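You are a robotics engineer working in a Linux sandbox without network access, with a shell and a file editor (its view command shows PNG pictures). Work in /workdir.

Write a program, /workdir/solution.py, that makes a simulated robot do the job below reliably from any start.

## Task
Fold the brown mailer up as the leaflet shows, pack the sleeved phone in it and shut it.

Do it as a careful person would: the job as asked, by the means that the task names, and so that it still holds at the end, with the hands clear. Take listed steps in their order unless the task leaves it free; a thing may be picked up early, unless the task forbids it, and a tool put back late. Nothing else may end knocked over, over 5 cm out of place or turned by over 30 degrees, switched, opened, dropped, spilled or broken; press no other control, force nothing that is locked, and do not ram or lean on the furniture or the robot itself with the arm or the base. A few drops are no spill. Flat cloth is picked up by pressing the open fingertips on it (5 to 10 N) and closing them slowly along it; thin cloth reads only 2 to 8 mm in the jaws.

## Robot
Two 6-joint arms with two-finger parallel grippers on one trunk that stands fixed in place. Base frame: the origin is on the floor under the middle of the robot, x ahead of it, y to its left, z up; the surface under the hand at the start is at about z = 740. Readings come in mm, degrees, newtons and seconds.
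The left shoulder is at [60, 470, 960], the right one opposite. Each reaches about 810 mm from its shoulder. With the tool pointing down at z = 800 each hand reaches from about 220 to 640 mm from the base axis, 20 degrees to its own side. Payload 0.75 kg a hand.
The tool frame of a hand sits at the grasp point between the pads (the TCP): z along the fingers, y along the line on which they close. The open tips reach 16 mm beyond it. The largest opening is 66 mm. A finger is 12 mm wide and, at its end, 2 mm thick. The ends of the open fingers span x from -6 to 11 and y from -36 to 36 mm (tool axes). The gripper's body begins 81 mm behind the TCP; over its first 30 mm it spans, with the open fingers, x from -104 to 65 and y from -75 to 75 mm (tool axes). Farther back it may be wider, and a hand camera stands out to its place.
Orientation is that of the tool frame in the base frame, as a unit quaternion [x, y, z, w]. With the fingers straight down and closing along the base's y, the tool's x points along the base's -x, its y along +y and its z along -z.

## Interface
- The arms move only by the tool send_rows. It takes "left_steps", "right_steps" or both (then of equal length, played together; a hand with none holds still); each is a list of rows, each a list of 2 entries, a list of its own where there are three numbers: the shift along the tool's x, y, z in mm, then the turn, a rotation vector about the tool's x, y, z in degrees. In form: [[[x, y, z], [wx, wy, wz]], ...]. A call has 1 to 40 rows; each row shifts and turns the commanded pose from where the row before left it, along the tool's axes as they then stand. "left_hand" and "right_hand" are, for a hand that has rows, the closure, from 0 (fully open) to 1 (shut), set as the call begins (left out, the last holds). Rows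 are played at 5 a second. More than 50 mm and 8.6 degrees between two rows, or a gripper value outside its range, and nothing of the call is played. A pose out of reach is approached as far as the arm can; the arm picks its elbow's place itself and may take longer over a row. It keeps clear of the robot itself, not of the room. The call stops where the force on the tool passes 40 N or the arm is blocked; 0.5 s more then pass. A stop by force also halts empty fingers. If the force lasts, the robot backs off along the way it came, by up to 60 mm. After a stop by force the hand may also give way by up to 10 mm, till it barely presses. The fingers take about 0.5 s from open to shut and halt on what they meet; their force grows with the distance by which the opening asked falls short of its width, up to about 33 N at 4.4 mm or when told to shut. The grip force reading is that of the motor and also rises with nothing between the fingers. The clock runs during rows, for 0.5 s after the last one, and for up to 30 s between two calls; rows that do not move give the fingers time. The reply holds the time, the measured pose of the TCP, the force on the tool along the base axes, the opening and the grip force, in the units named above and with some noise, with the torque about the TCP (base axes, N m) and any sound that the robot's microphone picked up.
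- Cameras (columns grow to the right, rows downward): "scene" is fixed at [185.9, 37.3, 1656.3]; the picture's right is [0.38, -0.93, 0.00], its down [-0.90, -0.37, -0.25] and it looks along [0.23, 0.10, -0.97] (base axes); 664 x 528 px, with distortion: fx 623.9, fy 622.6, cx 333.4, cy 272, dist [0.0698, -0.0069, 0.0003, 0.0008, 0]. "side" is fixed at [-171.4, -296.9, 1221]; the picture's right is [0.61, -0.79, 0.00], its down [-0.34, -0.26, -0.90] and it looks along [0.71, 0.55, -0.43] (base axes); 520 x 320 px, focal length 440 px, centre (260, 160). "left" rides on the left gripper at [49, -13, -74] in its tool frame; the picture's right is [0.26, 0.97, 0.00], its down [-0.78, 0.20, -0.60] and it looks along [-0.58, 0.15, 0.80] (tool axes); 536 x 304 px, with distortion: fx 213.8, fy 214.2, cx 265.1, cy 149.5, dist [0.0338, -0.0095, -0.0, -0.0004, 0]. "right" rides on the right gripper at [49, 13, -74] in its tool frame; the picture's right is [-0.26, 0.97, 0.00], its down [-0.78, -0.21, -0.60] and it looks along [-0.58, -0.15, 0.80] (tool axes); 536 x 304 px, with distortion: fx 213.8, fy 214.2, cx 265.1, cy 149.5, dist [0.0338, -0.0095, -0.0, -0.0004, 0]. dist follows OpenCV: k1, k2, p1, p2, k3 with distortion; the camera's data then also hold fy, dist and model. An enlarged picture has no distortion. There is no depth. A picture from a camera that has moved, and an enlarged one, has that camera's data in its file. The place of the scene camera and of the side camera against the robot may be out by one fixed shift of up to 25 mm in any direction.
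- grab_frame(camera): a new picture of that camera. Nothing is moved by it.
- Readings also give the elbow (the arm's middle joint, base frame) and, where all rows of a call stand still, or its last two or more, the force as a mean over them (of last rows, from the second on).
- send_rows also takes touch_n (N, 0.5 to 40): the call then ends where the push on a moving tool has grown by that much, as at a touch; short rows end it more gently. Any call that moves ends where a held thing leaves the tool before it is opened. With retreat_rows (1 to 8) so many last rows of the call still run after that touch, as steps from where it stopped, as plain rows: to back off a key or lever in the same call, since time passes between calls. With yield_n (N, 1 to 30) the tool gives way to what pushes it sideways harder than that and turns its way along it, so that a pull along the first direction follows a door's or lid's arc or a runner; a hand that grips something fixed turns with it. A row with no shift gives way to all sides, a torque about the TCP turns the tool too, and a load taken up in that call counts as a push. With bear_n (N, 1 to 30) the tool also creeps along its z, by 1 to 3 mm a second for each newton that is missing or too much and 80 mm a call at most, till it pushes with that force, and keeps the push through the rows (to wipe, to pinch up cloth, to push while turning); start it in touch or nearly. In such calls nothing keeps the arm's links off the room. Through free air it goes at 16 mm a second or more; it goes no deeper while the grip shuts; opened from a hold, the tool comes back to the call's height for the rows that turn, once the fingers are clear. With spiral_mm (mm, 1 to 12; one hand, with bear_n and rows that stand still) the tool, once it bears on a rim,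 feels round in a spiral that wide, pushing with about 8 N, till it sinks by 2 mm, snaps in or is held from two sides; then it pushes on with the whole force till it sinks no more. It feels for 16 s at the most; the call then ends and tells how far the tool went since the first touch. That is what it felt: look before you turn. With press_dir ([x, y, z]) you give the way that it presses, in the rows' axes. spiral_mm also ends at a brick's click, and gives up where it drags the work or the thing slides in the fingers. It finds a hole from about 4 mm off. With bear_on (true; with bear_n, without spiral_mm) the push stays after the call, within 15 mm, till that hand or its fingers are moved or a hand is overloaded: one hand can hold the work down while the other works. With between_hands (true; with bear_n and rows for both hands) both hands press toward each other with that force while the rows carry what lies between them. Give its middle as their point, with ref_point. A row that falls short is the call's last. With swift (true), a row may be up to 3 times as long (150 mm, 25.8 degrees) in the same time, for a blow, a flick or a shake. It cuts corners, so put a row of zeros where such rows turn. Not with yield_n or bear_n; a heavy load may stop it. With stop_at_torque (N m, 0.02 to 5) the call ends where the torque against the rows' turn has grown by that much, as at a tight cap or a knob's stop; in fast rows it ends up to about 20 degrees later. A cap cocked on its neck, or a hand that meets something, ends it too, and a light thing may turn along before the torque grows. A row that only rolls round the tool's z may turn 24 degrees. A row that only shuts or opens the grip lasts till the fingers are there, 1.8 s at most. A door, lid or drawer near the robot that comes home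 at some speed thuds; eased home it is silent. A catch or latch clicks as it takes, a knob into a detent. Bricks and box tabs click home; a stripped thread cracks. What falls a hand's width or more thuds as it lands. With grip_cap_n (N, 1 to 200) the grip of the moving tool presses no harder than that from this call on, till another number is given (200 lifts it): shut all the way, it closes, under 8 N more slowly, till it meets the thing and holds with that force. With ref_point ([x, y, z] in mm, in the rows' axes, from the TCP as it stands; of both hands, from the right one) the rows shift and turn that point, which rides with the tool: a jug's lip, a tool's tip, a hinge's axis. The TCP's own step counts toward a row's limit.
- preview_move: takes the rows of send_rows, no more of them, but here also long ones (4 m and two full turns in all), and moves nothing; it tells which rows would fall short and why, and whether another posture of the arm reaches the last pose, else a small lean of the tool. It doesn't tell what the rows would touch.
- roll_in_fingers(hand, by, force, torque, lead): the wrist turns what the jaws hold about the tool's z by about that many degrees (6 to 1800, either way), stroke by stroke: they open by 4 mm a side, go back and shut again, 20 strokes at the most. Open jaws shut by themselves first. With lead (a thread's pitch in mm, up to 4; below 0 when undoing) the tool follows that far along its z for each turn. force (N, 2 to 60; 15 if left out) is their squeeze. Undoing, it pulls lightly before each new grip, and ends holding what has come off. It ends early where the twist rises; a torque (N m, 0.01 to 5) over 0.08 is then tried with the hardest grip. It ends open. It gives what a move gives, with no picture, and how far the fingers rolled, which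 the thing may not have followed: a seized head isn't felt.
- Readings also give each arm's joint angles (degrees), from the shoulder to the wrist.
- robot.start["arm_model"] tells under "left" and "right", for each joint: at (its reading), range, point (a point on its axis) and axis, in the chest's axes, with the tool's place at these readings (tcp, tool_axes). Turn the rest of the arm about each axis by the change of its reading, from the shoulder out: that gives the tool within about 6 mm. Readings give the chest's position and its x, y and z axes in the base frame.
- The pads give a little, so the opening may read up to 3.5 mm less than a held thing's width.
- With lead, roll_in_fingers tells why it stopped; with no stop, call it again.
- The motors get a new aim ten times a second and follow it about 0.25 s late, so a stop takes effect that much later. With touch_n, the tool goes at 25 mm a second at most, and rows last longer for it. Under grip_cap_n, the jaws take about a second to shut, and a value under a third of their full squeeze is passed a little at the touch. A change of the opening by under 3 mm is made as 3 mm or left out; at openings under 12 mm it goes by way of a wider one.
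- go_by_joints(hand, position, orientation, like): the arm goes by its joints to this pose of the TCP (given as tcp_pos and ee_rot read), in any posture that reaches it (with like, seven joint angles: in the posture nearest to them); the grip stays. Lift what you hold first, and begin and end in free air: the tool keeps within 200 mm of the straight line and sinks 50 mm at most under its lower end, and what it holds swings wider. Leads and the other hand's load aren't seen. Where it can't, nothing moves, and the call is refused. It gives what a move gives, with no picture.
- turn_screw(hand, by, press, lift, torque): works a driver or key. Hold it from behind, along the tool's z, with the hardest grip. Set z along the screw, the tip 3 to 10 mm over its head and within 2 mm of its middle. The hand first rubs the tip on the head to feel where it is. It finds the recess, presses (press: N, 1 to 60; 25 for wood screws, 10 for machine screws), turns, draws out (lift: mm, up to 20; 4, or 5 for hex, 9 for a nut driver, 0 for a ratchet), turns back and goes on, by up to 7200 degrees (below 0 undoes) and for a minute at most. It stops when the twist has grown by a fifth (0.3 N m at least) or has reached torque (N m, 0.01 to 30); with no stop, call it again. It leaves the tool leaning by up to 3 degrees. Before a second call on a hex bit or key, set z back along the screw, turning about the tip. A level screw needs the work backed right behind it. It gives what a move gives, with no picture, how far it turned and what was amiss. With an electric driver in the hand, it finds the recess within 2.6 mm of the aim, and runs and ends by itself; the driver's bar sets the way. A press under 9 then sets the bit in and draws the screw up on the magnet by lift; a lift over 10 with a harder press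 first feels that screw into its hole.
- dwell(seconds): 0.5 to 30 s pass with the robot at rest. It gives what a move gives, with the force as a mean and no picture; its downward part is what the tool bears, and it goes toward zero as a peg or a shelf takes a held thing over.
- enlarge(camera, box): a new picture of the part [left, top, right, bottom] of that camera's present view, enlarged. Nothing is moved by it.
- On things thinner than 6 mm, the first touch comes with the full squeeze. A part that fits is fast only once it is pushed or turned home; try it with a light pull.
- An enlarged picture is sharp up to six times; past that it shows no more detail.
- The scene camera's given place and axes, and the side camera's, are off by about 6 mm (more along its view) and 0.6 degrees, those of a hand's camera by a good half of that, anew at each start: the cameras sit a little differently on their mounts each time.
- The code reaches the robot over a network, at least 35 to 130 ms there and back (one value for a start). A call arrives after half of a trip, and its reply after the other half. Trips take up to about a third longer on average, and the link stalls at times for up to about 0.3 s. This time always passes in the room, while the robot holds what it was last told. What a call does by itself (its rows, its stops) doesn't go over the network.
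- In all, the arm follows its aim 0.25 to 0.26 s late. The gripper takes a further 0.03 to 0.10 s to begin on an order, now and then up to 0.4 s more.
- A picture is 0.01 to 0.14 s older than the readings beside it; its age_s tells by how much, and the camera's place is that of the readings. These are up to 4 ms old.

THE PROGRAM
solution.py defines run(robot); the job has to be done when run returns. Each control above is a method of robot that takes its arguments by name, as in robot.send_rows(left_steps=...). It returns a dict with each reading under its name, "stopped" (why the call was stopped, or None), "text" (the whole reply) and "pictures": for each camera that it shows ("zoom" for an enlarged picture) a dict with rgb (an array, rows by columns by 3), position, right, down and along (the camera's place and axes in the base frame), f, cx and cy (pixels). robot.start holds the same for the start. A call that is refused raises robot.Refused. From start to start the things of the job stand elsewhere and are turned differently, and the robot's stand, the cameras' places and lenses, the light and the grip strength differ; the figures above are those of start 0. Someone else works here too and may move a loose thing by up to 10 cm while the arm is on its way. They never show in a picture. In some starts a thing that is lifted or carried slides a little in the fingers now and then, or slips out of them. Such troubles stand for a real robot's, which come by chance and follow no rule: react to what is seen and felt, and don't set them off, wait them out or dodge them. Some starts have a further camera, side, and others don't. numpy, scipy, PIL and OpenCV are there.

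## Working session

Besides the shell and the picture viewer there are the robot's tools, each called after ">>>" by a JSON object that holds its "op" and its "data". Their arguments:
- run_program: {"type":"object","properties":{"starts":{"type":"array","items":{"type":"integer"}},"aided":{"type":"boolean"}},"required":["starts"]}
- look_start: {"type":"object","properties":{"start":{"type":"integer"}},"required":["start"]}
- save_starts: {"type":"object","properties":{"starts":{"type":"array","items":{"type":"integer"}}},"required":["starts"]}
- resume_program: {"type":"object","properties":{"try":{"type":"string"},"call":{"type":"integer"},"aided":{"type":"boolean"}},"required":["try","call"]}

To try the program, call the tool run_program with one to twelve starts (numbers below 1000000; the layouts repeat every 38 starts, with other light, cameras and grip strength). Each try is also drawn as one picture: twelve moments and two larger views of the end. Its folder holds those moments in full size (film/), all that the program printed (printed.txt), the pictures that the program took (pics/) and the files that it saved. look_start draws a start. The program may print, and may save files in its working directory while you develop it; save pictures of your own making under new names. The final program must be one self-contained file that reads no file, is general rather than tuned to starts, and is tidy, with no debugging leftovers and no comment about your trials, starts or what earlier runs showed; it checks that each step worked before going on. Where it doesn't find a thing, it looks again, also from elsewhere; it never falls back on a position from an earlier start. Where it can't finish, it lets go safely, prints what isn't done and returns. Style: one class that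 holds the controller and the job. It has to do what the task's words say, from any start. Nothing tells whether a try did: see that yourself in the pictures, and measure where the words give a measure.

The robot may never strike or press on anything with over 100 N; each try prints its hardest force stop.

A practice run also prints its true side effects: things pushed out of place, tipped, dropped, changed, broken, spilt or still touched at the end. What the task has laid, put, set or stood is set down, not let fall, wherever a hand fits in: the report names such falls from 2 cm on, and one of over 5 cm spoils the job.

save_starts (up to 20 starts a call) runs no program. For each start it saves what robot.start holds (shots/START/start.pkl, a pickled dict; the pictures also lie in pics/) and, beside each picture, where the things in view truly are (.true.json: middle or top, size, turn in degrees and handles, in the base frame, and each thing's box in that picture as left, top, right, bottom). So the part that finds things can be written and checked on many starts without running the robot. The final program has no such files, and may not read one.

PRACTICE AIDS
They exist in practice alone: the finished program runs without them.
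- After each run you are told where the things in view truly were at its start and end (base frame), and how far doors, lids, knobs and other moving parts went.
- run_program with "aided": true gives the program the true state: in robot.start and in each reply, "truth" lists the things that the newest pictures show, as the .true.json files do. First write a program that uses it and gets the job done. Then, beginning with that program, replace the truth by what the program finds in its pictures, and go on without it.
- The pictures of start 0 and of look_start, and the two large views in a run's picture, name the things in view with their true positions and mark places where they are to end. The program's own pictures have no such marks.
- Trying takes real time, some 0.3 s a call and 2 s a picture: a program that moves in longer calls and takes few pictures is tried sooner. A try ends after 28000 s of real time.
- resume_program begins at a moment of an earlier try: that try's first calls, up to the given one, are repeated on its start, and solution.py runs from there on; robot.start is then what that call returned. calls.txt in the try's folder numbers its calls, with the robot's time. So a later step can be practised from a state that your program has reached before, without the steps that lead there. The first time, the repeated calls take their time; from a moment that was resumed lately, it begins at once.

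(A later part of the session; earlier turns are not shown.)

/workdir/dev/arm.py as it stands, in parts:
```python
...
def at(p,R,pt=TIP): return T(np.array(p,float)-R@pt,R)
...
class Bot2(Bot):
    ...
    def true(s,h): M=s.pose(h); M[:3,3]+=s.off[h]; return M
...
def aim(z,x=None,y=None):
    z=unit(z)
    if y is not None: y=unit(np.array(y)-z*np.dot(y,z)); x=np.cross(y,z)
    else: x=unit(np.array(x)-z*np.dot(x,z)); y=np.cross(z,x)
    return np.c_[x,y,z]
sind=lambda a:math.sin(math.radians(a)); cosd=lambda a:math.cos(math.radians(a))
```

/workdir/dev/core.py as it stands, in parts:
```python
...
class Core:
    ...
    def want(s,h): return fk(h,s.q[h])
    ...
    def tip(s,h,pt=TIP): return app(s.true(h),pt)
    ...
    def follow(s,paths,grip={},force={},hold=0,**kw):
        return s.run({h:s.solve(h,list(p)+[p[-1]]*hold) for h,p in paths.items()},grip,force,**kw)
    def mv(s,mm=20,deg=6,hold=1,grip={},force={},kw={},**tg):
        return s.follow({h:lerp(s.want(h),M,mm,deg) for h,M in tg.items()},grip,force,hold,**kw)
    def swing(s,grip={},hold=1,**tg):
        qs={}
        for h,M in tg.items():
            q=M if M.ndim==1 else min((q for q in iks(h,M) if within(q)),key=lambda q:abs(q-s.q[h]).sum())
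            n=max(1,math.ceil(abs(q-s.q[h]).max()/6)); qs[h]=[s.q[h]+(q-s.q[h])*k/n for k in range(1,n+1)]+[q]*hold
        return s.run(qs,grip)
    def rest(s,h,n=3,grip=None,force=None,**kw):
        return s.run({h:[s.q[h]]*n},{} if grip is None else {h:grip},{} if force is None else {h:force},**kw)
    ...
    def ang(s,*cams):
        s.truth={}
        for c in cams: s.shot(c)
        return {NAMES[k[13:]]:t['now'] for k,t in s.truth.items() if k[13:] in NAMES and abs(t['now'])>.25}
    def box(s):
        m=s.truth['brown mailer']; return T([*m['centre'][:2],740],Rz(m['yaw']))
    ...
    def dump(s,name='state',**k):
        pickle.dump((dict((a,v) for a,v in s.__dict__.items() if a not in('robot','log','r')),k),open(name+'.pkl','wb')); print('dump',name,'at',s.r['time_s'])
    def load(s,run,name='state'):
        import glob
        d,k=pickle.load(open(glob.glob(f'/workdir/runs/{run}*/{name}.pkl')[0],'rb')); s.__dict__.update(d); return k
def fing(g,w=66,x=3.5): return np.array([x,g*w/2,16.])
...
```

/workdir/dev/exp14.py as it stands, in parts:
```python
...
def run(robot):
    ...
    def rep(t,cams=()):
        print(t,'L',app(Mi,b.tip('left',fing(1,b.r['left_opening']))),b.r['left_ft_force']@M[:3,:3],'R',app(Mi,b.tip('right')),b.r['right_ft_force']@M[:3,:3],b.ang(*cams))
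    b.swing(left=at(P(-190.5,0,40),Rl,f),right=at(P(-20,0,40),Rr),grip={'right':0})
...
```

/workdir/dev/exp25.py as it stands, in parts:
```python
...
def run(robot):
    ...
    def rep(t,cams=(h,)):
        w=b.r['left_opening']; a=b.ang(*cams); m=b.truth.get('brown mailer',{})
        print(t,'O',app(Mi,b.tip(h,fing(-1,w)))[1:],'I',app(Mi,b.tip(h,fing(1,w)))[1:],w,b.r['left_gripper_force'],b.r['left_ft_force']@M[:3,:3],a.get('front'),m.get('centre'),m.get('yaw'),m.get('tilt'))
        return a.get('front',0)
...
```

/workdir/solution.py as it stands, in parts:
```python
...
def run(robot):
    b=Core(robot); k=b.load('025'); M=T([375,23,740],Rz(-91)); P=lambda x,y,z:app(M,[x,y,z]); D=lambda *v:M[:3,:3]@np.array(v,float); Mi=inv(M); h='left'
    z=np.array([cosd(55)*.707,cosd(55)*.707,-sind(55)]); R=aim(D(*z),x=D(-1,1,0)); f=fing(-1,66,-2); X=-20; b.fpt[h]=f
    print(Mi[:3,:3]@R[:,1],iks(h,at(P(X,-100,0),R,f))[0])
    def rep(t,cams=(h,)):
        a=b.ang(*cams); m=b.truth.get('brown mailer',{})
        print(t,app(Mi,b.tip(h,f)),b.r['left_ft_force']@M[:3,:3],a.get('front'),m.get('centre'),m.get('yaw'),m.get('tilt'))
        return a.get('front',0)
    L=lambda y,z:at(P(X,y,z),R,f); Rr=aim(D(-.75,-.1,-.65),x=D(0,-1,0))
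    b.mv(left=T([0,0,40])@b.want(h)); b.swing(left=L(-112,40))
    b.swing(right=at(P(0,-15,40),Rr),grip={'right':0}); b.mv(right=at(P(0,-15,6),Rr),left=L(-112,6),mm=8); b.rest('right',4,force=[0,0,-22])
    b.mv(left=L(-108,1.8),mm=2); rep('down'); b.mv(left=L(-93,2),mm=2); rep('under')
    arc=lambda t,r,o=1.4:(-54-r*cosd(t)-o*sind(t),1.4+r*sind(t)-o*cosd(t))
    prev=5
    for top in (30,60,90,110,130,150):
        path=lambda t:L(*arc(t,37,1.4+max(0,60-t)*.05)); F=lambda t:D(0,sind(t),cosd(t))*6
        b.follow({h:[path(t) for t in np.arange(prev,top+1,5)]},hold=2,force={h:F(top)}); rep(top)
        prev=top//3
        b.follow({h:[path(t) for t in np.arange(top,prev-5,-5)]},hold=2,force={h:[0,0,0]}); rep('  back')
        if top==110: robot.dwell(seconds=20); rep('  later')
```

View /workdir/leaf.png

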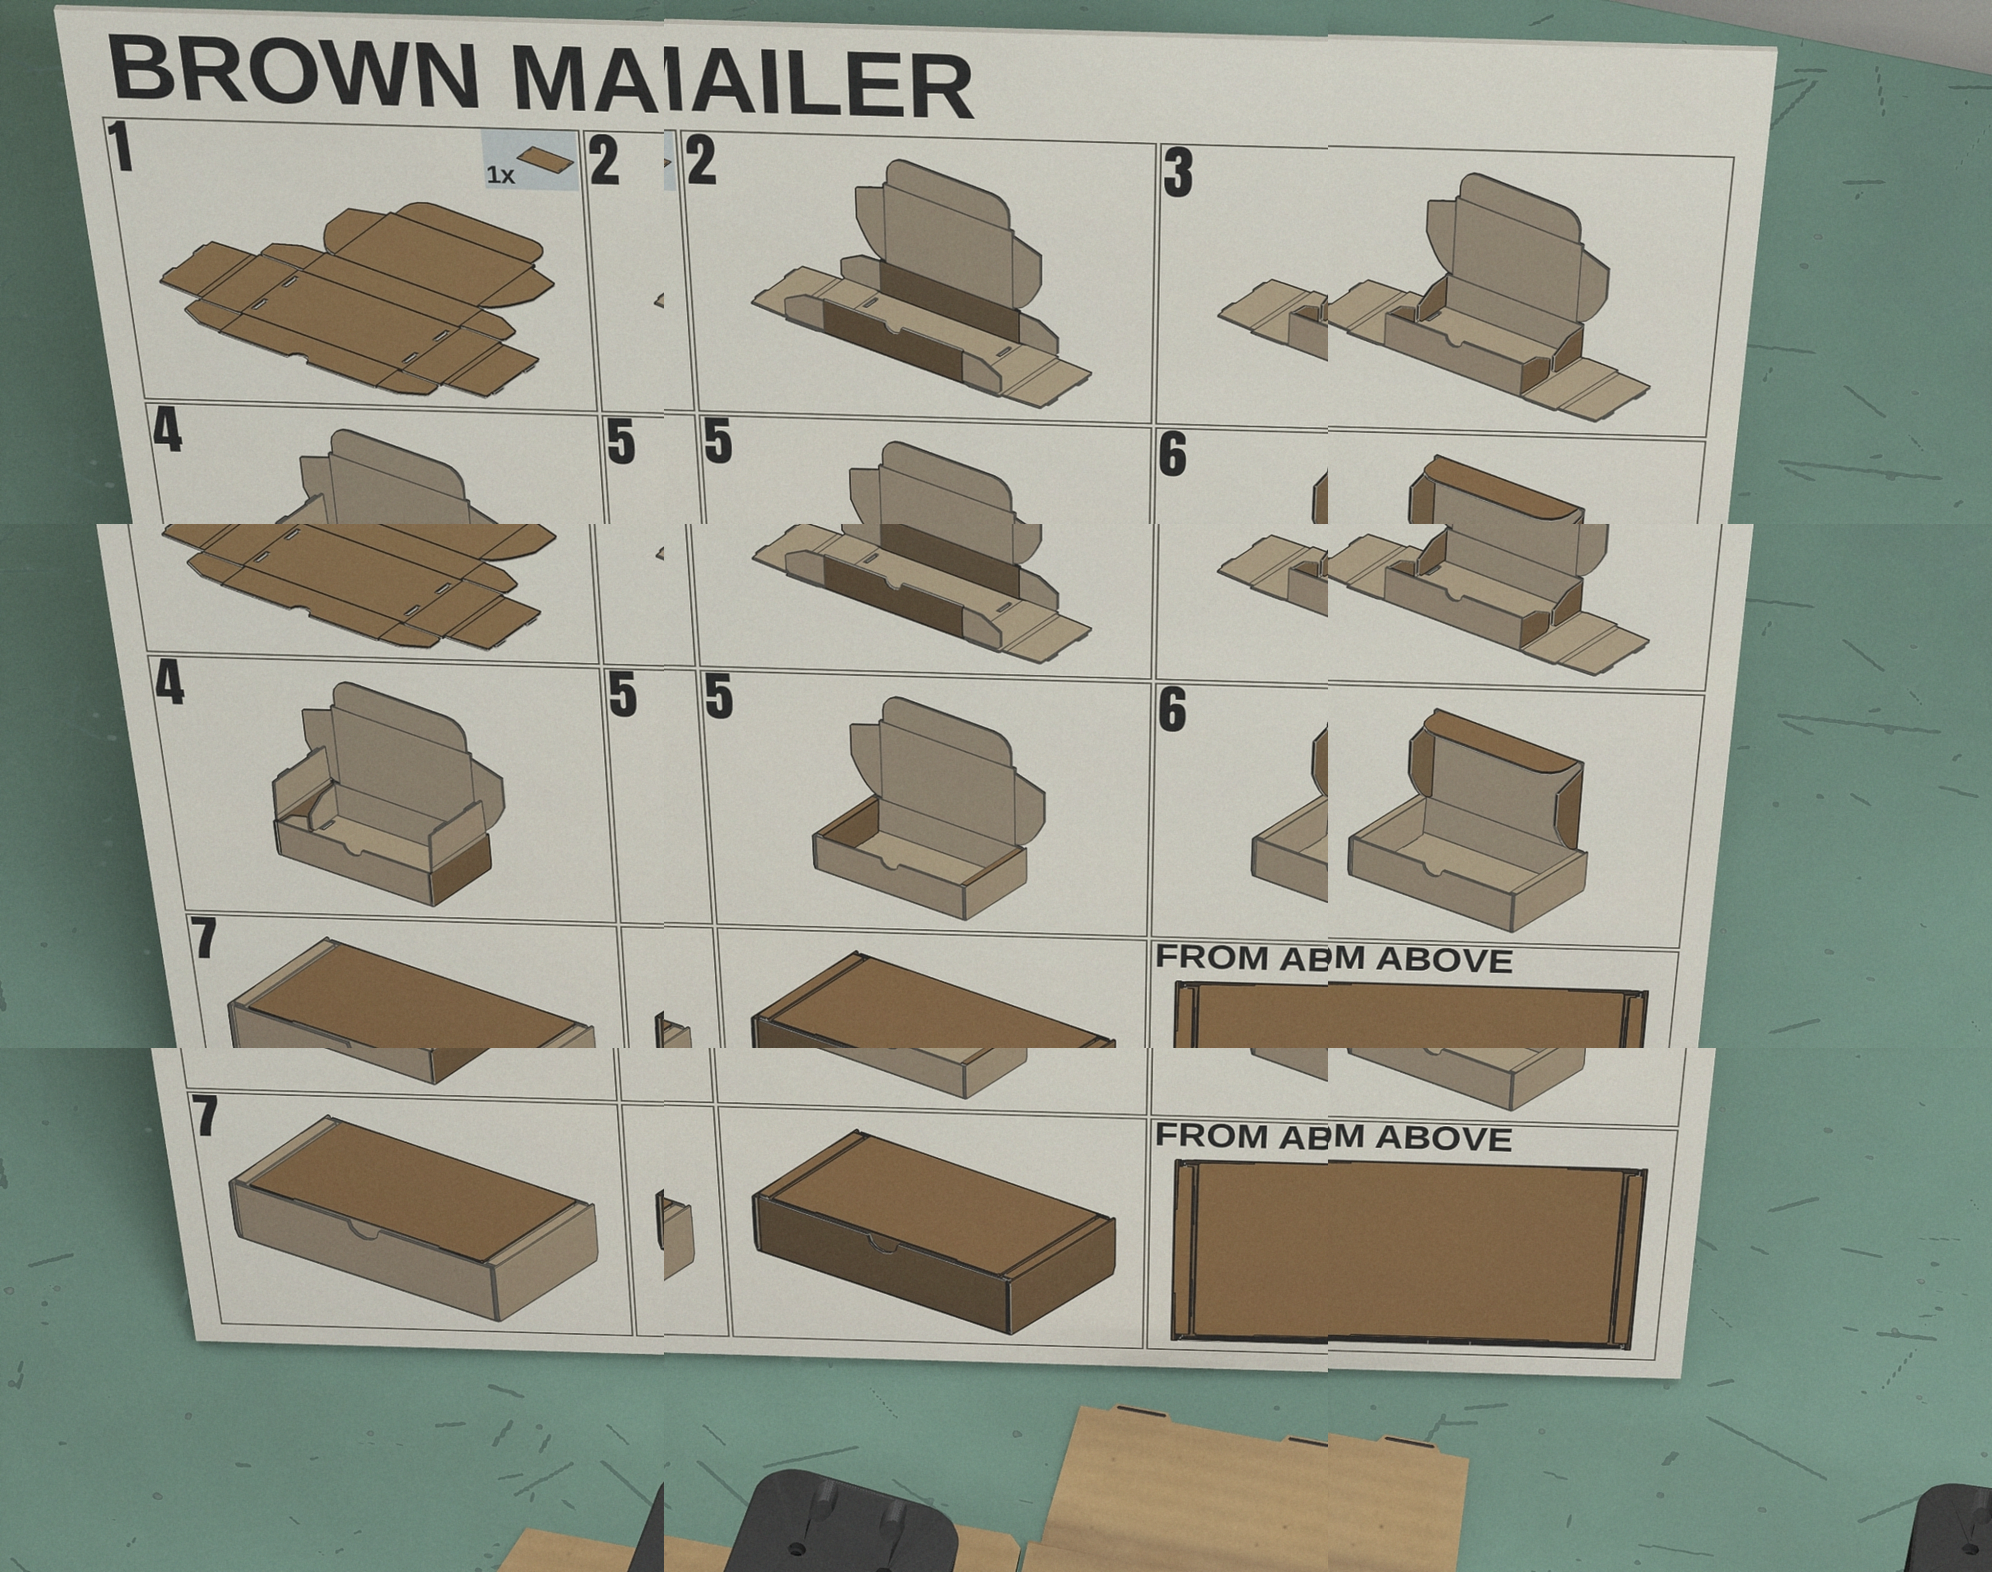

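```bash
cd /workdir; cat runs/026_start25/printed.txt | head -20; python3 -c "
import json
d=json.load(open('shots/25/pics/000_scene.true.json')) if False else None
"; ls shots/25 shots/25/pics; cat shots/25/pics/*scene.true.json | python3 -c "
import sys,json
d=json.load(sys.stdin)
for t in (d if isinstance(d,list) else d['things']): print(t)
"
```

```text
[0.6 0.6 0.6] [ 67.1  32.6 112.2 -80.4  12.1   7.7]
!! {'left hand out of reach, approached as far as the arm can': "row 3 (row 3: the arm would meet the robot's body; short by 7.0 mm and 0.0 degrees)"}
STOPPED None [[-0.3, 0.5, 1.2], [-3.7, -4.7, 3.3]]
Traceback (most recent call last):
  File "solution.py", line 13, in run
    b.swing(right=at(P(0,-15,40),Rr),grip={'right':0}); b.mv(right=at(P(0,-15,6),Rr),left=L(-112,6),mm=8); b.rest('right',4,force=[0,0,-22])
                                                        ~~~~^^^^^^^^^^^^^^^^^^^^^^^^^^^^^^^^^^^^^^^^^^^^^
  File "/workdir/dev/core.py", line 77, in mv
    return s.follow({h:lerp(s.want(h),M,mm,deg) for h,M in tg.items()},grip,force,hold,**kw)
           ~~~~~~~~^^^^^^^^^^^^^^^^^^^^^^^^^^^^^^^^^^^^^^^^^^^^^^^^^^^^^^^^^^^^^^^^^^^^^^^^^
  File "/workdir/dev/core.py", line 75, in follow
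    return s.run({h:s.solve(h,list(p)+[p[-1]]*hold) for h,p in paths.items()},grip,force,**kw)
           ~~~~~^^^^^^^^^^^^^^^^^^^^^^^^^^^^^^^^^^^^^^^^^^^^^^^^^^^^^^^^^^^^^^^^^^^^^^^^^^^^^^
  File "/workdir/dev/core.py", line 70, in run
    raise Short('stopped')
core.Short: stopped
shots/25:
pics
start.pkl

shots/25/pics:
000_left.json
000_left.png
000_left.true.json
000_right.json
000_right.png
000_right.true.json
000_scene.json
000_scene.png
000_scene.true.json
000_side.json
000_side.png
000_side.true.json
{'name': 'brown mailer', 'centre': [374.0, 25.0, 741.0], 'size': [186.0, 108.0, 3.0], 'yaw': -91.0, 'tilt': 0, 'foot_top_z': [740.0, 743.0], 'box': [278, 185, 357, 293]}
{'name': 'sleeved phone', 'centre': [375.0, -280.0, 756.0], 'size': [56.0, 126.0, 24.0], 'yaw': -137.0, 'tilt': 0, 'foot_top_z': [744.0, 768.0], 'box': [345, 369, 413, 431]}
{'name': 'brown mailer inside', 'top': [378.0, 25.0, 743.0], 'size': [142.0, 81.0], 'yaw': -91.0}
{'name': 'brown mailer right inner wall', 'centre': [370.0, -142.0, 741.0], 'handles': [[370.0, -156.0, 741.0]], 'moves': 'turns', 'axis': [-1.0, 0.02, 0.0], 'pivot': [371.0, -120.0, 741.0], 'now': 0.0, 'shut_open': [90.0, 0.0]}
{'name': 'brown mailer right wall top', 'centre': [371.0, -117.0, 741.0], 'moves': 'turns', 'axis': [-1.0, 0.02, 0.0], 'pivot': [371.0, -113.0, 741.0], 'now': 0.0, 'shut_open': [90.0, 0.0]}
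{'name': 'blue parts tray', 'centre': [375.0, -280.0, 745.0], 'size': [130.0, 190.0, 11.0], 'yaw': -137.0, 'tilt': 0, 'foot_top_z': [740.0, 751.0], 'box': [333, 368, 439, 463]}
{'name': 'brown mailer right outer wall', 'centre': [371.0, -91.0, 741.0], 'moves': 'turns', 'axis': [-1.0, 0.02, 0.0], 'pivot': [372.0, -68.0, 741.0], 'now': 0.0, 'shut_open': [90.0, 0.0], 'box': [305, 284, 341, 307]}
{'name': 'brown mailer right front ear', 'centre': [296.0, -86.0, 741.0], 'handles': [[300.0, -105.0, 741.0]], 'moves': 'turns', 'axis': [-1.0, 0.02, 0.0], 'pivot': [295.0, -63.0, 741.0], 'now': -0.0, 'shut_open': [90.0, 0.0], 'box': [281, 291, 307, 321]}
{'name': 'brown mailer right back ear', 'centre': [446.0, -90.0, 741.0], 'handles': [[442.0, -108.0, 741.0]], 'moves': 'turns', 'axis': [-1.0, 0.02, 0.0], 'pivot': [449.0, -67.0, 741.0], 'now': 0.0, 'shut_open': [90.0, 0.0]}
{'name': 'brown mailer front wall', 'centre': [298.0, 27.0, 741.0], 'moves': 'turns', 'axis': [0.02, 1.0, 0.0], 'pivot': [320.0, 26.0, 741.0], 'now': 0.0, 'shut_open': [90.0, 0.0], 'box': [256, 200, 304, 298]}
{'name': 'brown mailer left front ear', 'centre': [301.0, 140.0, 741.0], 'handles': [[306.0, 159.0, 741.0]], 'moves': 'turns', 'axis': [1.0, -0.02, 0.0], 'pivot': [299.0, 117.0, 741.0], 'now': -0.0, 'shut_open': [90.0, 0.0], 'box': [254, 178, 277, 206]}
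{'name': 'brown mailer left outer wall', 'centre': [377.0, 141.0, 741.0], 'moves': 'turns', 'axis': [1.0, -0.02, 0.0], 'pivot': [376.0, 118.0, 741.0], 'now': 0.0, 'shut_open': [90.0, 0.0], 'box': [272, 164, 334, 200]}
{'name': 'brown mailer left wall top', 'centre': [377.0, 167.0, 741.0], 'moves': 'turns', 'axis': [1.0, -0.02, 0.0], 'pivot': [377.0, 163.0, 741.0], 'now': 0.0, 'shut_open': [90.0, 0.0], 'box': [273, 162, 326, 178]}
{'name': 'brown mailer right lid wing', 'centre': [525.0, -76.0, 741.0], 'handles': [[537.0, -89.0, 741.0]], 'moves': 'turns', 'axis': [-1.0, 0.02, 0.0], 'pivot': [522.0, -60.0, 741.0], 'now': 0.0, 'shut_open': [90.0, 0.0], 'box': [399, 251, 436, 276]}
{'name': 'brown mailer left inner wall', 'centre': [378.0, 192.0, 741.0], 'handles': [[378.0, 206.0, 741.0]], 'moves': 'turns', 'axis': [1.0, -0.02, 0.0], 'pivot': [377.0, 170.0, 741.0], 'now': 0.0, 'shut_open': [90.0, 0.0], 'box': [269, 142, 325, 175]}
{'name': 'brown mailer back wall', 'centre': [451.0, 23.0, 741.0], 'moves': 'turns', 'axis': [-0.02, -1.0, 0.0], 'pivot': [428.0, 24.0, 741.0], 'now': -0.0, 'shut_open': [90.0, 0.0], 'box': [334, 181, 376, 259]}
```

```bash
cd /workdir; sed -i 's/z=np.array(\[cosd(55)\*.707,cosd(55)\*.707,-sind(55)\]); R=aim(D(\*z),x=D(-1,1,0))/z=np.array([cosd(62)*.707,cosd(62)*.707,-sind(62)]); R=aim(D(*z),x=D(-1,1,0))/' solution.py; grep -n "cosd(62)" solution.py | cut -c1-150
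```

```text
5:    z=np.array([cosd(62)*.707,cosd(62)*.707,-sind(62)]); R=aim(D(*z),x=D(-1,1,0)); f=fing(-1,66,-2); X=-20; b.fpt[h]=f
```

>>> {"op": "resume_program", "data": {"try": "025_start25", "call": 53, "aided": true}}

```text
start 25: the program crashed; ended at 101 s after 10 calls; force stops 1, the hardest at 40 N; side effects: return box is still touched; picture: runs/027_start25/film.png
truly, at the start (base frame, mm): brown mailer middle [374.0, 25.0, 741.0], turned -91.0 degrees; sleeved phone middle [375.0, -280.0, 756.0], turned -137.0 degrees; brown mailer inside top [378.0, 25.0, 743.0], turned -91.0 degrees; brown mailer right inner wall middle [370.0, -142.0, 741.0], turned to 0.0 degrees (shut 90.0, open 0.0); brown mailer right wall top middle [371.0, -117.0, 741.0], turned to 0.0 degrees (shut 90.0, open 0.0); blue parts tray middle [375.0, -280.0, 745.0], turned -137.0 degrees; brown mailer right outer wall middle [371.0, -91.0, 741.0], turned to 0.0 degrees (shut 90.0, open 0.0); brown mailer right front ear middle [296.0, -86.0, 741.0], turned to -0.0 degrees (shut 90.0, open 0.0); brown mailer right back ear middle [446.0, -90.0, 741.0], turned to 0.0 degrees (shut 90.0, open 0.0); brown mailer front wall middle [298.0, 27.0, 741.0], turned to 0.0 degrees (shut 90.0, open 0.0); brown mailer left front ear middle [301.0, 140.0, 741.0], turned to -0.0 degrees (shut 90.0, open 0.0); brown mailer left outer wall middle [377.0, 141.0, 741.0], turned to 0.0 degrees (shut 90.0, open 0.0); brown mailer left wall top middle [377.0, 167.0, 741.0], turned to 0.0 degrees (shut 90.0, open 0.0); brown mailer right lid wing middle [525.0, -76.0, 741.0], turned to 0.0 degrees (shut 90.0, open 0.0); brown mailer left inner wall middle [378.0, 192.0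, 741.0], turned to 0.0 degrees (shut 90.0, open 0.0); brown mailer back wall middle [451.0, 23.0, 741.0], turned to -0.0 degrees (shut 90.0, open 0.0)
truly, at the end (base frame, mm): brown mailer middle [379.0, 22.0, 741.0], turned -92.0 degrees; sleeved phone middle [375.0, -280.0, 756.0], turned -137.0 degrees; brown mailer inside top [383.0, 22.0, 743.0], turned -92.0 degrees; brown mailer front wall middle [303.0, 24.0, 745.0], turned to 8.8 degrees (shut 90.0, open 0.0); brown mailer back wall middle [456.0, 19.0, 742.0], turned to 0.0 degrees (shut 90.0, open 0.0); brown mailer right outer wall middle [375.0, -94.0, 742.0], turned to 1.1 degrees (shut 90.0, open 0.0); brown mailer left front ear middle [308.0, 137.0, 745.0], turned to 0.1 degrees (shut 90.0, open 0.0); brown mailer right front ear middle [301.0, -89.0, 745.0], turned to -0.0 degrees (shut 90.0, open 0.0); brown mailer right wall top middle [375.0, -120.0, 742.0], turned to 0.0 degrees (shut 90.0, open 0.0); brown mailer left outer wall middle [383.0, 138.0, 742.0], turned to 0.1 degrees (shut 90.0, open 0.0); brown mailer right back ear middle [451.0, -94.0, 742.0], turned to 0.0 degrees (shut 90.0, open 0.0); brown mailer left back ear middle [458.0, 132.0, 742.0], turned to 0.1 degrees (shut 90.0, open 0.0); brown mailer right inner wall middle [374.0, -145.0, 743.0], turned to -0.0 degrees (shut 90.0, open 0.0); brown mailer left wall top middle [384.0, 164.0, 742.0], turned to -0.0 degrees (shut 90.0, open 0.0); brown mailer lid middle [531.0, 17.0, 742.0], turned to -0.0 degrees (shut 90.0, open 0.0); brown mailer left inner wall middle [385.0, 189.0, 742.0], turned to -0.0 degrees (shut 90.0, open 0.0)
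truly, parts that move: brown mailer right inner wall turns from 90 (shut) to 0 (open) degrees: 0 at the start, 0 to 0 on the way, -0 at the end; brown mailer right wall top turns from 90 (shut) to 0 (open) degrees: 0 at the start, 0 to 0 on the way, 0 at the end; brown mailer right outer wall turns from 90 (shut) to 0 (open) degrees: 0 at the start, 0 to 1.1 on the way, 1.1 at the end; brown mailer right front ear turns from 90 (shut) to 0 (open) degrees: -0 at the start, -0 to -0 on the way, -0 at the end; brown mailer right back ear turns from 90 (shut) to 0 (open) degrees: 0 at the start, 0 to 0 on the way, 0 at the end; brown mailer front wall turns from 90 (shut) to 0 (open) degrees: 0 at the start, 0 to 8.8 on the way, 8.8 at the end; brown mailer left front ear turns from 90 (shut) to 0 (open) degrees: -0 at the start, -0 to 0.1 on the way, 0.1 at the end; brown mailer left outer wall turns from 90 (shut) to 0 (open) degrees: 0 at the start, 0 to 0.1 on the way, 0.1 at the end
[0.6 0.6 0.5] [ 65.9  33.7 106.6 -35.3  16.  -38. ]
down [ -21.7 -111.5    2.2] [-11.7  -7.9  12.1] 6.5 [375.0, 23.0, 741.0] -91.0 0
under [ -17.7 -104.7    1.9] [-14.3 -16.8  13.7] 6.6 [375.0, 23.0, 741.0] -91.0 0
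!! {'stopped in row 4 (right hand)': 'the force on the tool passed its limit at 40 N (the readings are from after the stop); the commanded pose is now the measured one'}
STOPPED stopped in row 4 (right hand): the force on the tool passed its limit at 40 N (the readings are from after the stop); the commanded pose is now the measured one [[1.2, -1.7, -0.2], [1.6, -1.4, 2.4]]
Traceback (most recent call last):
  File "solution.py", line 19, in run
    b.follow({h:[path(t) for t in np.arange(prev,top+1,5)]},hold=2,force={h:F(top)}); rep(top)
    ~~~~~~~~^^^^^^^^^^^^^^^^^^^^^^^^^^^^^^^^^^^^^^^^^^^^^^^^^^^^^^^^^^^^^^^^^^^^^^^^
  File "/workdir/dev/core.py", line 75, in follow
    return s.run({h:s.solve(h,list(p)+[p[-1]]*hold) for h,p in paths.items()},grip,force,**kw)
           ~~~~~^^^^^^^^^^^^^^^^^^^^^^^^^^^^^^^^^^^^^^^^^^^^^^^^^^^^^^^^^^^^^^^^^^^^^^^^^^^^^^
  File "/workdir/dev/core.py", line 70, in run
    raise Short('stopped')
core.Short: stopped
```

View /workdir/runs/027_start25/film.png

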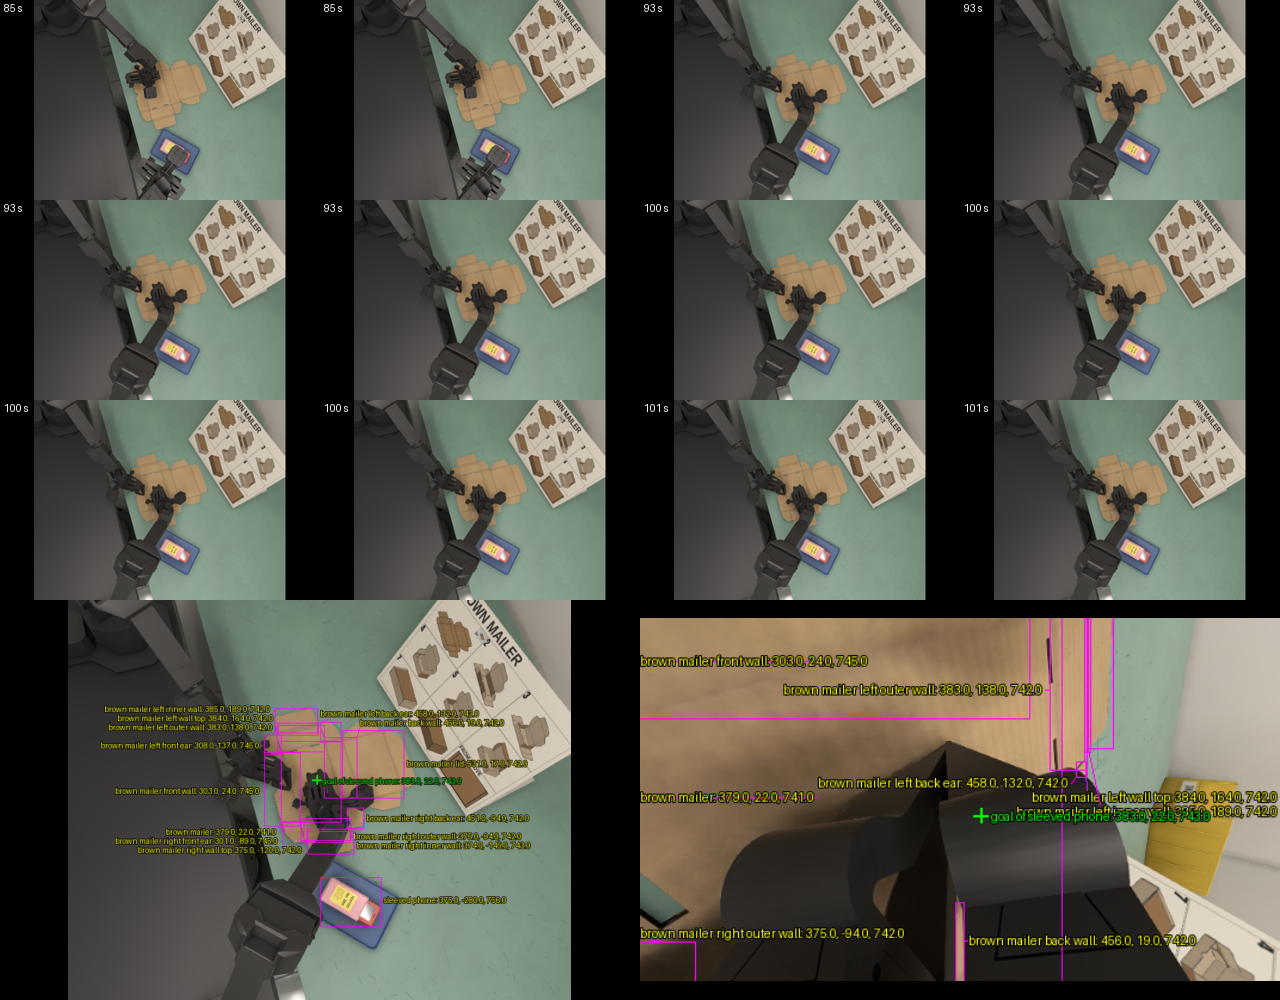

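```bash
cd /workdir; cat > solution.py <<'E'
import sys; sys.path.insert(0,'/workdir/dev')
from core import *
def run(robot):
    b=Core(robot); k=b.load('025'); M=T([375,23,740],Rz(-91)); P=lambda x,y,z:app(M,[x,y,z]); D=lambda *v:M[:3,:3]@np.array(v,float); Mi=inv(M); h='left'
    z=np.array([cosd(62)*.707,cosd(62)*.707,-sind(62)]); R=aim(D(*z),x=D(-1,1,0)); f=fing(-1,66,-2); X=-20; b.fpt[h]=f
    def rep(t,cams=(h,)):
        a=b.ang(*cams); m=b.truth.get('brown mailer',{})
        print(t,app(Mi,b.tip(h,f)),b.r['left_ft_force']@M[:3,:3],b.r['right_ft_force']@M[:3,:3],a.get('front'),m.get('centre'),m.get('yaw'),m.get('tilt'))
        return a.get('front',0)
    dz=0
    L=lambda y,z:at(P(X,y,z+dz),R,f); Rr=aim(D(-.75,-.1,-.65),x=D(0,-1,0))
    b.mv(left=T([0,0,40])@b.want(h)); b.swing(left=L(-112,40))
    b.swing(right=at(P(0,-15,40),Rr),grip={'right':0}); b.mv(right=at(P(0,-15,6),Rr),left=L(-112,6),mm=8); b.rest('right',4,force=[0,0,-15])
    b.mv(left=L(-110,-2),mm=2); rep('down'); dz=app(Mi,b.tip(h,f))[2]
    b.mv(left=L(-110,1.5),mm=2); rep('up'); b.mv(left=L(-92,1.5),mm=2); rep('under')
    arc=lambda t,r,o=1.4:(-54-r*cosd(t)-o*sind(t),1.4+r*sind(t)-o*cosd(t))
    prev=10
    for top in (30,60,90,110,130,150):
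        path=lambda t:L(*arc(t,37,1.4+max(0,60-t)*.05)); F=lambda t:D(0,sind(t),cosd(t))*6
        b.follow({h:[path(t) for t in np.arange(prev,top+1,5)]},hold=2,force={h:F(top)}); rep(top)
        prev=top//3
        b.follow({h:[path(t) for t in np.arange(top,prev-5,-5)]},hold=2,force={h:[0,0,0]}); rep('  back')
        if top==110: robot.dwell(seconds=20); rep('  later')
E
```

```text
(no output)
```

>>> {"op": "resume_program", "data": {"try": "025_start25", "call": 53, "aided": true}}

```text
start 25: the program ran to its end; ended at 170 s after 37 calls; force stops 0; side effects: return box is still touched; picture: runs/028_start25/film.png
truly, at the start (base frame, mm): brown mailer middle [374.0, 25.0, 741.0], turned -91.0 degrees; sleeved phone middle [375.0, -280.0, 756.0], turned -137.0 degrees; brown mailer inside top [378.0, 25.0, 743.0], turned -91.0 degrees; brown mailer right inner wall middle [370.0, -142.0, 741.0], turned to 0.0 degrees (shut 90.0, open 0.0); brown mailer right wall top middle [371.0, -117.0, 741.0], turned to 0.0 degrees (shut 90.0, open 0.0); blue parts tray middle [375.0, -280.0, 745.0], turned -137.0 degrees; brown mailer right outer wall middle [371.0, -91.0, 741.0], turned to 0.0 degrees (shut 90.0, open 0.0); brown mailer right front ear middle [296.0, -86.0, 741.0], turned to -0.0 degrees (shut 90.0, open 0.0); brown mailer right back ear middle [446.0, -90.0, 741.0], turned to 0.0 degrees (shut 90.0, open 0.0); brown mailer front wall middle [298.0, 27.0, 741.0], turned to 0.0 degrees (shut 90.0, open 0.0); brown mailer left front ear middle [301.0, 140.0, 741.0], turned to -0.0 degrees (shut 90.0, open 0.0); brown mailer left outer wall middle [377.0, 141.0, 741.0], turned to 0.0 degrees (shut 90.0, open 0.0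); brown mailer left wall top middle [377.0, 167.0, 741.0], turned to 0.0 degrees (shut 90.0, open 0.0); brown mailer right lid wing middle [525.0, -76.0, 741.0], turned to 0.0 degrees (shut 90.0, open 0.0); brown mailer left inner wall middle [378.0, 192.0, 741.0], turned to 0.0 degrees (shut 90.0, open 0.0); brown mailer back wall middle [451.0, 23.0, 741.0], turned to -0.0 degrees (shut 90.0, open 0.0)
truly, at the end (base frame, mm): brown mailer middle [389.0, 15.0, 741.0], turned -96.0 degrees; sleeved phone middle [375.0, -284.0, 756.0], turned -136.0 degrees; brown mailer inside top [393.0, 14.0, 743.0], turned -96.0 degrees; brown mailer front wall middle [327.0, 21.0, 762.0], turned to 68.7 degrees (shut 90.0, open 0.0); brown mailer back wall middle [465.0, 7.0, 742.0], turned to 0.0 degrees (shut 90.0, open 0.0); brown mailer right outer wall middle [377.0, -101.0, 742.0], turned to 0.8 degrees (shut 90.0, open 0.0); brown mailer left front ear middle [339.0, 133.0, 761.0], turned to 0.1 degrees (shut 90.0, open 0.0); brown mailer right front ear middle [316.0, -92.0, 761.0], turned to -0.0 degrees (shut 90.0, open 0.0); brown mailer right wall top middle [374.0, -126.0, 742.0], turned to 0.4 degrees (shut 90.0, open 0.0); brown mailer left outer wall middle [400.0, 130.0, 742.0], turned to 0.1 degrees (shut 90.0, open 0.0); brown mailer right back ear middle [452.0, -105.0, 742.0], turned to 0.0 degrees (shut 90.0, open 0.0); brown mailer left back ear middle [475.0, 120.0, 742.0], turned to 0.1 degrees (shut 90.0, open 0.0); brown mailer right inner wall middle [372.0, -152.0, 743.0], turned to 0.4 degrees (shut 90.0, open 0.0); brown mailer left wall top middle [403.0, 156.0, 742.0], turned to -0.0 degrees (shut 90.0, open 0.0); brown mailer lid middle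 [539.0, -1.0, 742.0], turned to -0.0 degrees (shut 90.0, open 0.0); brown mailer left inner wall middle [405.0, 181.0, 742.0], turned to -0.0 degrees (shut 90.0, open 0.0)
truly, parts that move: brown mailer right inner wall turns from 90 (shut) to 0 (open) degrees: 0 at the start, 0 to 0.4 on the way, 0.4 at the end; brown mailer right wall top turns from 90 (shut) to 0 (open) degrees: 0 at the start, 0 to 0.4 on the way, 0.4 at the end; brown mailer right outer wall turns from 90 (shut) to 0 (open) degrees: 0 at the start, 0 to 1 on the way, 0.8 at the end; brown mailer right front ear turns from 90 (shut) to 0 (open) degrees: -0 at the start, -0 to -0 on the way, -0 at the end; brown mailer right back ear turns from 90 (shut) to 0 (open) degrees: 0 at the start, 0 to 0 on the way, 0 at the end; brown mailer front wall turns from 90 (shut) to 0 (open) degrees: 0 at the start, 0 to 120.6 on the way, 68.7 at the end; brown mailer left front ear turns from 90 (shut) to 0 (open) degrees: -0 at the start, -0 to 0.1 on the way, 0.1 at the end; brown mailer left outer wall turns from 90 (shut) to 0 (open) degrees: 0 at the start, 0 to 0.1 on the way, 0.1 at the end
down [ -21.9 -113.5    1.8] [-19.6 -12.7  21.6] [-1.2  0.2 16.8] 6.5 [375.0, 23.0, 741.0] -91.0 0
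up [ -20.8 -109.8    3.4] [ 0.1 -0.3 -2.1] [ 0.4 -1.  17.4] 6.5 [375.0, 23.0, 741.0] -91.0 0
under [ -19.3 -104.2    1.9] [-13.  -14.7  10.2] [ 0.1  1.1 17.3] 6.6 [376.0, 23.0, 741.0] -91.0 0
30 [-19.2 -95.2  16.4] [-4.  -9.7 -4.7] [ 0.4  3.  16.1] 25.3 [380.0, 21.0, 741.0] -92.0 0
  back [-18.8 -98.6   2.7] [ 0.6 -4.1  3.5] [ 1.2  2.  16.7] 7.9 [381.0, 20.0, 741.0] -92.0 0
60 [-19.1 -73.4  37.7] [-2.3 -6.4 -2.7] [ 1.   2.9 16.4] 64.4 [381.0, 20.0, 741.0] -92.0 0
  back [-19.8 -93.5  11.2] [ 0.9 -1.4  3.7] [ 0.8  1.9 16.3] 24.3 [381.0, 20.0, 741.0] -92.0 0
90 [-22.  -56.8  36.2] [-5.4 -9.6 -1.5] [ 0.1  2.1 16.3] 88.4 [381.0, 20.0, 741.0] -93.0 0
  back [-20.7 -88.2  18.3] [1.  1.2 1.7] [ 1.6  1.9 16.9] 44.4 [381.0, 20.0, 741.0] -93.0 0
110 [-24.3 -44.1  33.4] [-11.7 -13.1   2.5] [ 1.1  3.5 15.4] 110.8 [382.0, 20.0, 741.0] -93.0 0
  back [-19.8 -86.6  21.5] [2.8 0.6 2.5] [ 1.   2.9 17.6] 57.3 [382.0, 20.0, 741.0] -93.0 0
  later [-19.8 -86.6  21.5] [2.8 0.6 2.5] [ 1.   2.9 17.6] 57.3 [381.0, 20.0, 741.0] -93.0 0
130 [-24.4 -39.   28.8] [-16.2 -17.6   9.2] [ 3.5  4.6 17.6] 118.1 [383.0, 19.0, 741.0] -93.0 0
  back [-19.8 -84.5  23.7] [2.3 0.6 1.4] [ 2.9  2.7 17.5] 64.3 [384.0, 19.0, 741.0] -93.0 0
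150 [-22.1 -32.6  26. ] [-20.6 -23.   23.2] [ 6.2  5.8 19. ] 120.6 [388.0, 15.0, 741.0] -96.0 0
  back [-19.8 -80.4  29.3] [1.6 1.1 2.3] [ 6.   4.3 18.1] 68.7 [389.0, 15.0, 741.0] -96.0 0
```

```bash
cd /workdir
cat > solution.py <<'E'
import sys; sys.path.insert(0,'/workdir/dev')
from core import *
def run(robot):
    b=Core(robot); k=b.load('025'); M=T([375,23,740],Rz(-91)); P=lambda x,y,z:app(M,[x,y,z]); D=lambda *v:M[:3,:3]@np.array(v,float); Mi=inv(M); h='left'
    z=np.array([cosd(62)*.707,cosd(62)*.707,-sind(62)]); R=aim(D(*z),x=D(-1,1,0)); f=fing(-1,66,-2); X=-10; b.fpt[h]=f
    def rep(t,cams=(h,)):
        a=b.ang(*cams); m=b.truth.get('brown mailer',{})
        print(t,b.r['time_s'],app(Mi,b.tip(h,f)),b.r['left_ft_force']@M[:3,:3],b.r['right_ft_force']@M[:3,:3],a,m.get('centre'),m.get('yaw'))
        return a.get('front',0)
    dz=1.8
    L=lambda y,z:at(P(X,y,z+dz),R,f); Rr=aim(D(-.6,-.4,-.7),x=D(0,-1,0))
    b.mv(left=T([0,0,40])@b.want(h)); b.swing(left=L(-112,40))
    b.swing(right=at(P(0,10,40),Rr),grip={'right':0}); b.mv(right=at(P(0,10,6),Rr),left=L(-112,6),mm=8); b.rest('right',4,force=[0,0,-20])
    b.mv(left=L(-110,2),mm=2); b.mv(left=L(-98,2),mm=2); rep('under')
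    arc=lambda t,r,o=1.4:(-54-r*cosd(t)-o*sind(t),1.4+r*sind(t)-o*cosd(t))
    path=lambda t:L(*arc(t,37+max(0,30-t)*.2,1.4+max(0,60-t)*.05)); F=lambda t:D(0,sind(t),cosd(t))*6
    prev=10
    for top,wait in ((90,0),(90,0),(90,0),(90,10),(90,30),(90,0),(115,0),(130,0),(145,0)):
        b.follow({h:[path(t) for t in np.arange(prev,top+1,5)]},hold=2,force={h:F(top)})
        if wait: robot.dwell(seconds=wait)
        rep(top); prev=35
        b.follow({h:[path(t) for t in np.arange(top,prev-5,-5)]},hold=2,force={h:[0,0,0]}); rep('  back')
        if top==115: b.dump()
E
```

```text
(no output)
```

>>> {"op": "resume_program", "data": {"try": "025_start25", "call": 53, "aided": true}}

```text
start 25: the program crashed; ended at 101 s after 9 calls; force stops 1, the hardest at 40 N; side effects: return box is still touched; picture: runs/029_start25/film.png
truly, at the start (base frame, mm): brown mailer middle [374.0, 25.0, 741.0], turned -91.0 degrees; sleeved phone middle [375.0, -280.0, 756.0], turned -137.0 degrees; brown mailer inside top [378.0, 25.0, 743.0], turned -91.0 degrees; brown mailer right inner wall middle [370.0, -142.0, 741.0], turned to 0.0 degrees (shut 90.0, open 0.0); brown mailer right wall top middle [371.0, -117.0, 741.0], turned to 0.0 degrees (shut 90.0, open 0.0); blue parts tray middle [375.0, -280.0, 745.0], turned -137.0 degrees; brown mailer right outer wall middle [371.0, -91.0, 741.0], turned to 0.0 degrees (shut 90.0, open 0.0); brown mailer right front ear middle [296.0, -86.0, 741.0], turned to -0.0 degrees (shut 90.0, open 0.0); brown mailer right back ear middle [446.0, -90.0, 741.0], turned to 0.0 degrees (shut 90.0, open 0.0); brown mailer front wall middle [298.0, 27.0, 741.0], turned to 0.0 degrees (shut 90.0, open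 0.0); brown mailer left front ear middle [301.0, 140.0, 741.0], turned to -0.0 degrees (shut 90.0, open 0.0); brown mailer left outer wall middle [377.0, 141.0, 741.0], turned to 0.0 degrees (shut 90.0, open 0.0); brown mailer left wall top middle [377.0, 167.0, 741.0], turned to 0.0 degrees (shut 90.0, open 0.0); brown mailer right lid wing middle [525.0, -76.0, 741.0], turned to 0.0 degrees (shut 90.0, open 0.0); brown mailer left inner wall middle [378.0, 192.0, 741.0], turned to 0.0 degrees (shut 90.0, open 0.0); brown mailer back wall middle [451.0, 23.0, 741.0], turned to -0.0 degrees (shut 90.0, open 0.0)
truly, at the end (base frame, mm): brown mailer middle [382.0, 23.0, 742.0], turned -93.0 degrees; sleeved phone middle [375.0, -280.0, 756.0], turned -137.0 degrees; brown mailer inside top [386.0, 22.0, 743.0], turned -93.0 degrees; brown mailer front wall middle [306.0, 26.0, 746.0], turned to 12.0 degrees (shut 90.0, open 0.0); brown mailer back wall middle [458.0, 19.0, 742.0], turned to 0.2 degrees (shut 90.0, open 0.0); brown mailer right outer wall middle [376.0, -93.0, 742.0], turned to 0.8 degrees (shut 90.0, open 0.0); brown mailer right front ear middle [302.0, -87.0, 746.0], turned to -0.0 degrees (shut 90.0, open 0.0); brown mailer right back ear middle [452.0, -94.0, 742.0], turned to 0.0 degrees (shut 90.0, open 0.0); brown mailer left front ear middle [312.0, 139.0, 746.0], turned to 0.1 degrees (shut 90.0, open 0.0); brown mailer left outer wall middle [387.0, 139.0, 742.0], turned to 0.5 degrees (shut 90.0, open 0.0); brown mailer right wall top middle [375.0, -119.0, 742.0], turned to -0.0 degrees (shut 90.0, open 0.0); brown mailer lid middle [533.0, 16.0, 742.0], turned to -0.2 degrees (shut 90.0, open 0.0); brown mailer left back ear middle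 [462.0, 132.0, 742.0], turned to 0.5 degrees (shut 90.0, open 0.0); brown mailer left wall top middle [388.0, 164.0, 742.0], turned to -0.0 degrees (shut 90.0, open 0.0); brown mailer right inner wall middle [374.0, -144.0, 743.0], turned to -0.0 degrees (shut 90.0, open 0.0); brown mailer right lid wing middle [530.0, -82.0, 742.0], turned to 0.0 degrees (shut 90.0, open 0.0)
truly, parts that move: brown mailer right inner wall turns from 90 (shut) to 0 (open) degrees: 0 at the start, 0 to 0 on the way, -0 at the end; brown mailer right wall top turns from 90 (shut) to 0 (open) degrees: 0 at the start, 0 to 0 on the way, -0 at the end; brown mailer right outer wall turns from 90 (shut) to 0 (open) degrees: 0 at the start, 0 to 0.8 on the way, 0.8 at the end; brown mailer right front ear turns from 90 (shut) to 0 (open) degrees: -0 at the start, -0 to -0 on the way, -0 at the end; brown mailer right back ear turns from 90 (shut) to 0 (open) degrees: 0 at the start, 0 to 0 on the way, 0 at the end; brown mailer front wall turns from 90 (shut) to 0 (open) degrees: 0 at the start, 0 to 12.1 on the way, 12 at the end; brown mailer left front ear turns from 90 (shut) to 0 (open) degrees: -0 at the start, -0 to 0.1 on the way, 0.1 at the end; brown mailer left outer wall turns from 90 (shut) to 0 (open) degrees: 0 at the start, 0 to 0.5 on the way, 0.5 at the end
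under 99.8 [  -8.9 -105.1    2.1] [-9.2 -9.2  5.9] [ 1.9 -1.2 23.1] {'front': 6.6, 'outerR': 0.6} [375.0, 23.0, 741.0] -91.0
!! {'stopped in row 5 (right hand)': 'the force on the tool passed its limit at 40 N (the readings are from after the stop); the commanded pose is now the measured one'}
STOPPED stopped in row 5 (right hand): the force on the tool passed its limit at 40 N (the readings are from after the stop); the commanded pose is now the measured one [[0.9, -3.1, 0.3], [1.5, -0.2, 1.5]]
Traceback (most recent call last):
  File "solution.py", line 19, in run
    b.follow({h:[path(t) for t in np.arange(prev,top+1,5)]},hold=2,force={h:F(top)})
    ~~~~~~~~^^^^^^^^^^^^^^^^^^^^^^^^^^^^^^^^^^^^^^^^^^^^^^^^^^^^^^^^^^^^^^^^^^^^^^^^
  File "/workdir/dev/core.py", line 75, in follow
    return s.run({h:s.solve(h,list(p)+[p[-1]]*hold) for h,p in paths.items()},grip,force,**kw)
           ~~~~~^^^^^^^^^^^^^^^^^^^^^^^^^^^^^^^^^^^^^^^^^^^^^^^^^^^^^^^^^^^^^^^^^^^^^^^^^^^^^^
  File "/workdir/dev/core.py", line 70, in run
    raise Short('stopped')
core.Short: stopped
```

```bash
cd /workdir; cat > solution.py <<'E'
import sys; sys.path.insert(0,'/workdir/dev')
from core import *
def run(robot):
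    b=Core(robot); k=b.load('025'); M=T([375,23,740],Rz(-91)); P=lambda x,y,z:app(M,[x,y,z]); D=lambda *v:M[:3,:3]@np.array(v,float); h='left'
    z=np.array([cosd(62)*.707,cosd(62)*.707,-sind(62)]); R=aim(D(*z),x=D(-1,1,0)); f=fing(-1,66,-2); X=-20; b.fpt[h]=f
    def rep(t,cams=(h,)):
        a=b.ang(*cams); m=b.truth.get('brown mailer',{})
        print(t,b.r['time_s'],app(inv(M),b.tip(h,f)),b.r['left_ft_force']@M[:3,:3],b.r['right_ft_force']@M[:3,:3],a,m.get('centre'),m.get('yaw'))
        return a.get('front',0)
    dz=1.8
    L=lambda y,z:at(P(X,y,z+dz),R,f); Rr=aim(D(-.75,-.1,-.65),x=D(0,-1,0))
    b.mv(left=T([0,0,40])@b.want(h)); b.swing(left=L(-112,40))
    b.swing(right=at(P(0,15,40),Rr),grip={'right':0}); b.mv(right=at(P(0,15,6),Rr),left=L(-112,6),mm=8); b.rest('right',4,force=[0,0,-15])
    b.mv(left=L(-110,2),mm=2); b.mv(left=L(-98,2),mm=2); rep('under')
    b.follow({h:[L(-98+k*.6,2+k*2) for k in range(1,12)]},hold=2); rep('lifted'); M=b.box()
    arc=lambda t,r,o=1.4:(-54-r*cosd(t)-o*sind(t),1.4+r*sind(t)-o*cosd(t))
    path=lambda t:L(*arc(t,37+max(0,50-t)*.2,1.4+max(0,60-t)*.05)); F=lambda t:D(0,sind(t),cosd(t))*6
    prev=35
    for top,wait in ((90,0),(90,0),(90,0),(90,10),(90,30),(90,0),(115,0),(130,0),(145,0)):
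        b.follow({h:[path(t) for t in np.arange(prev,top+1,5)]},hold=2,force={h:F(top)})
        if wait: robot.dwell(seconds=wait)
        rep(top); prev=35
        b.follow({h:[path(t) for t in np.arange(top,prev-5,-5)]},hold=2,force={h:[0,0,0]}); rep('  back')
        if top==115: b.dump()
E
```

```text
(no output)
```

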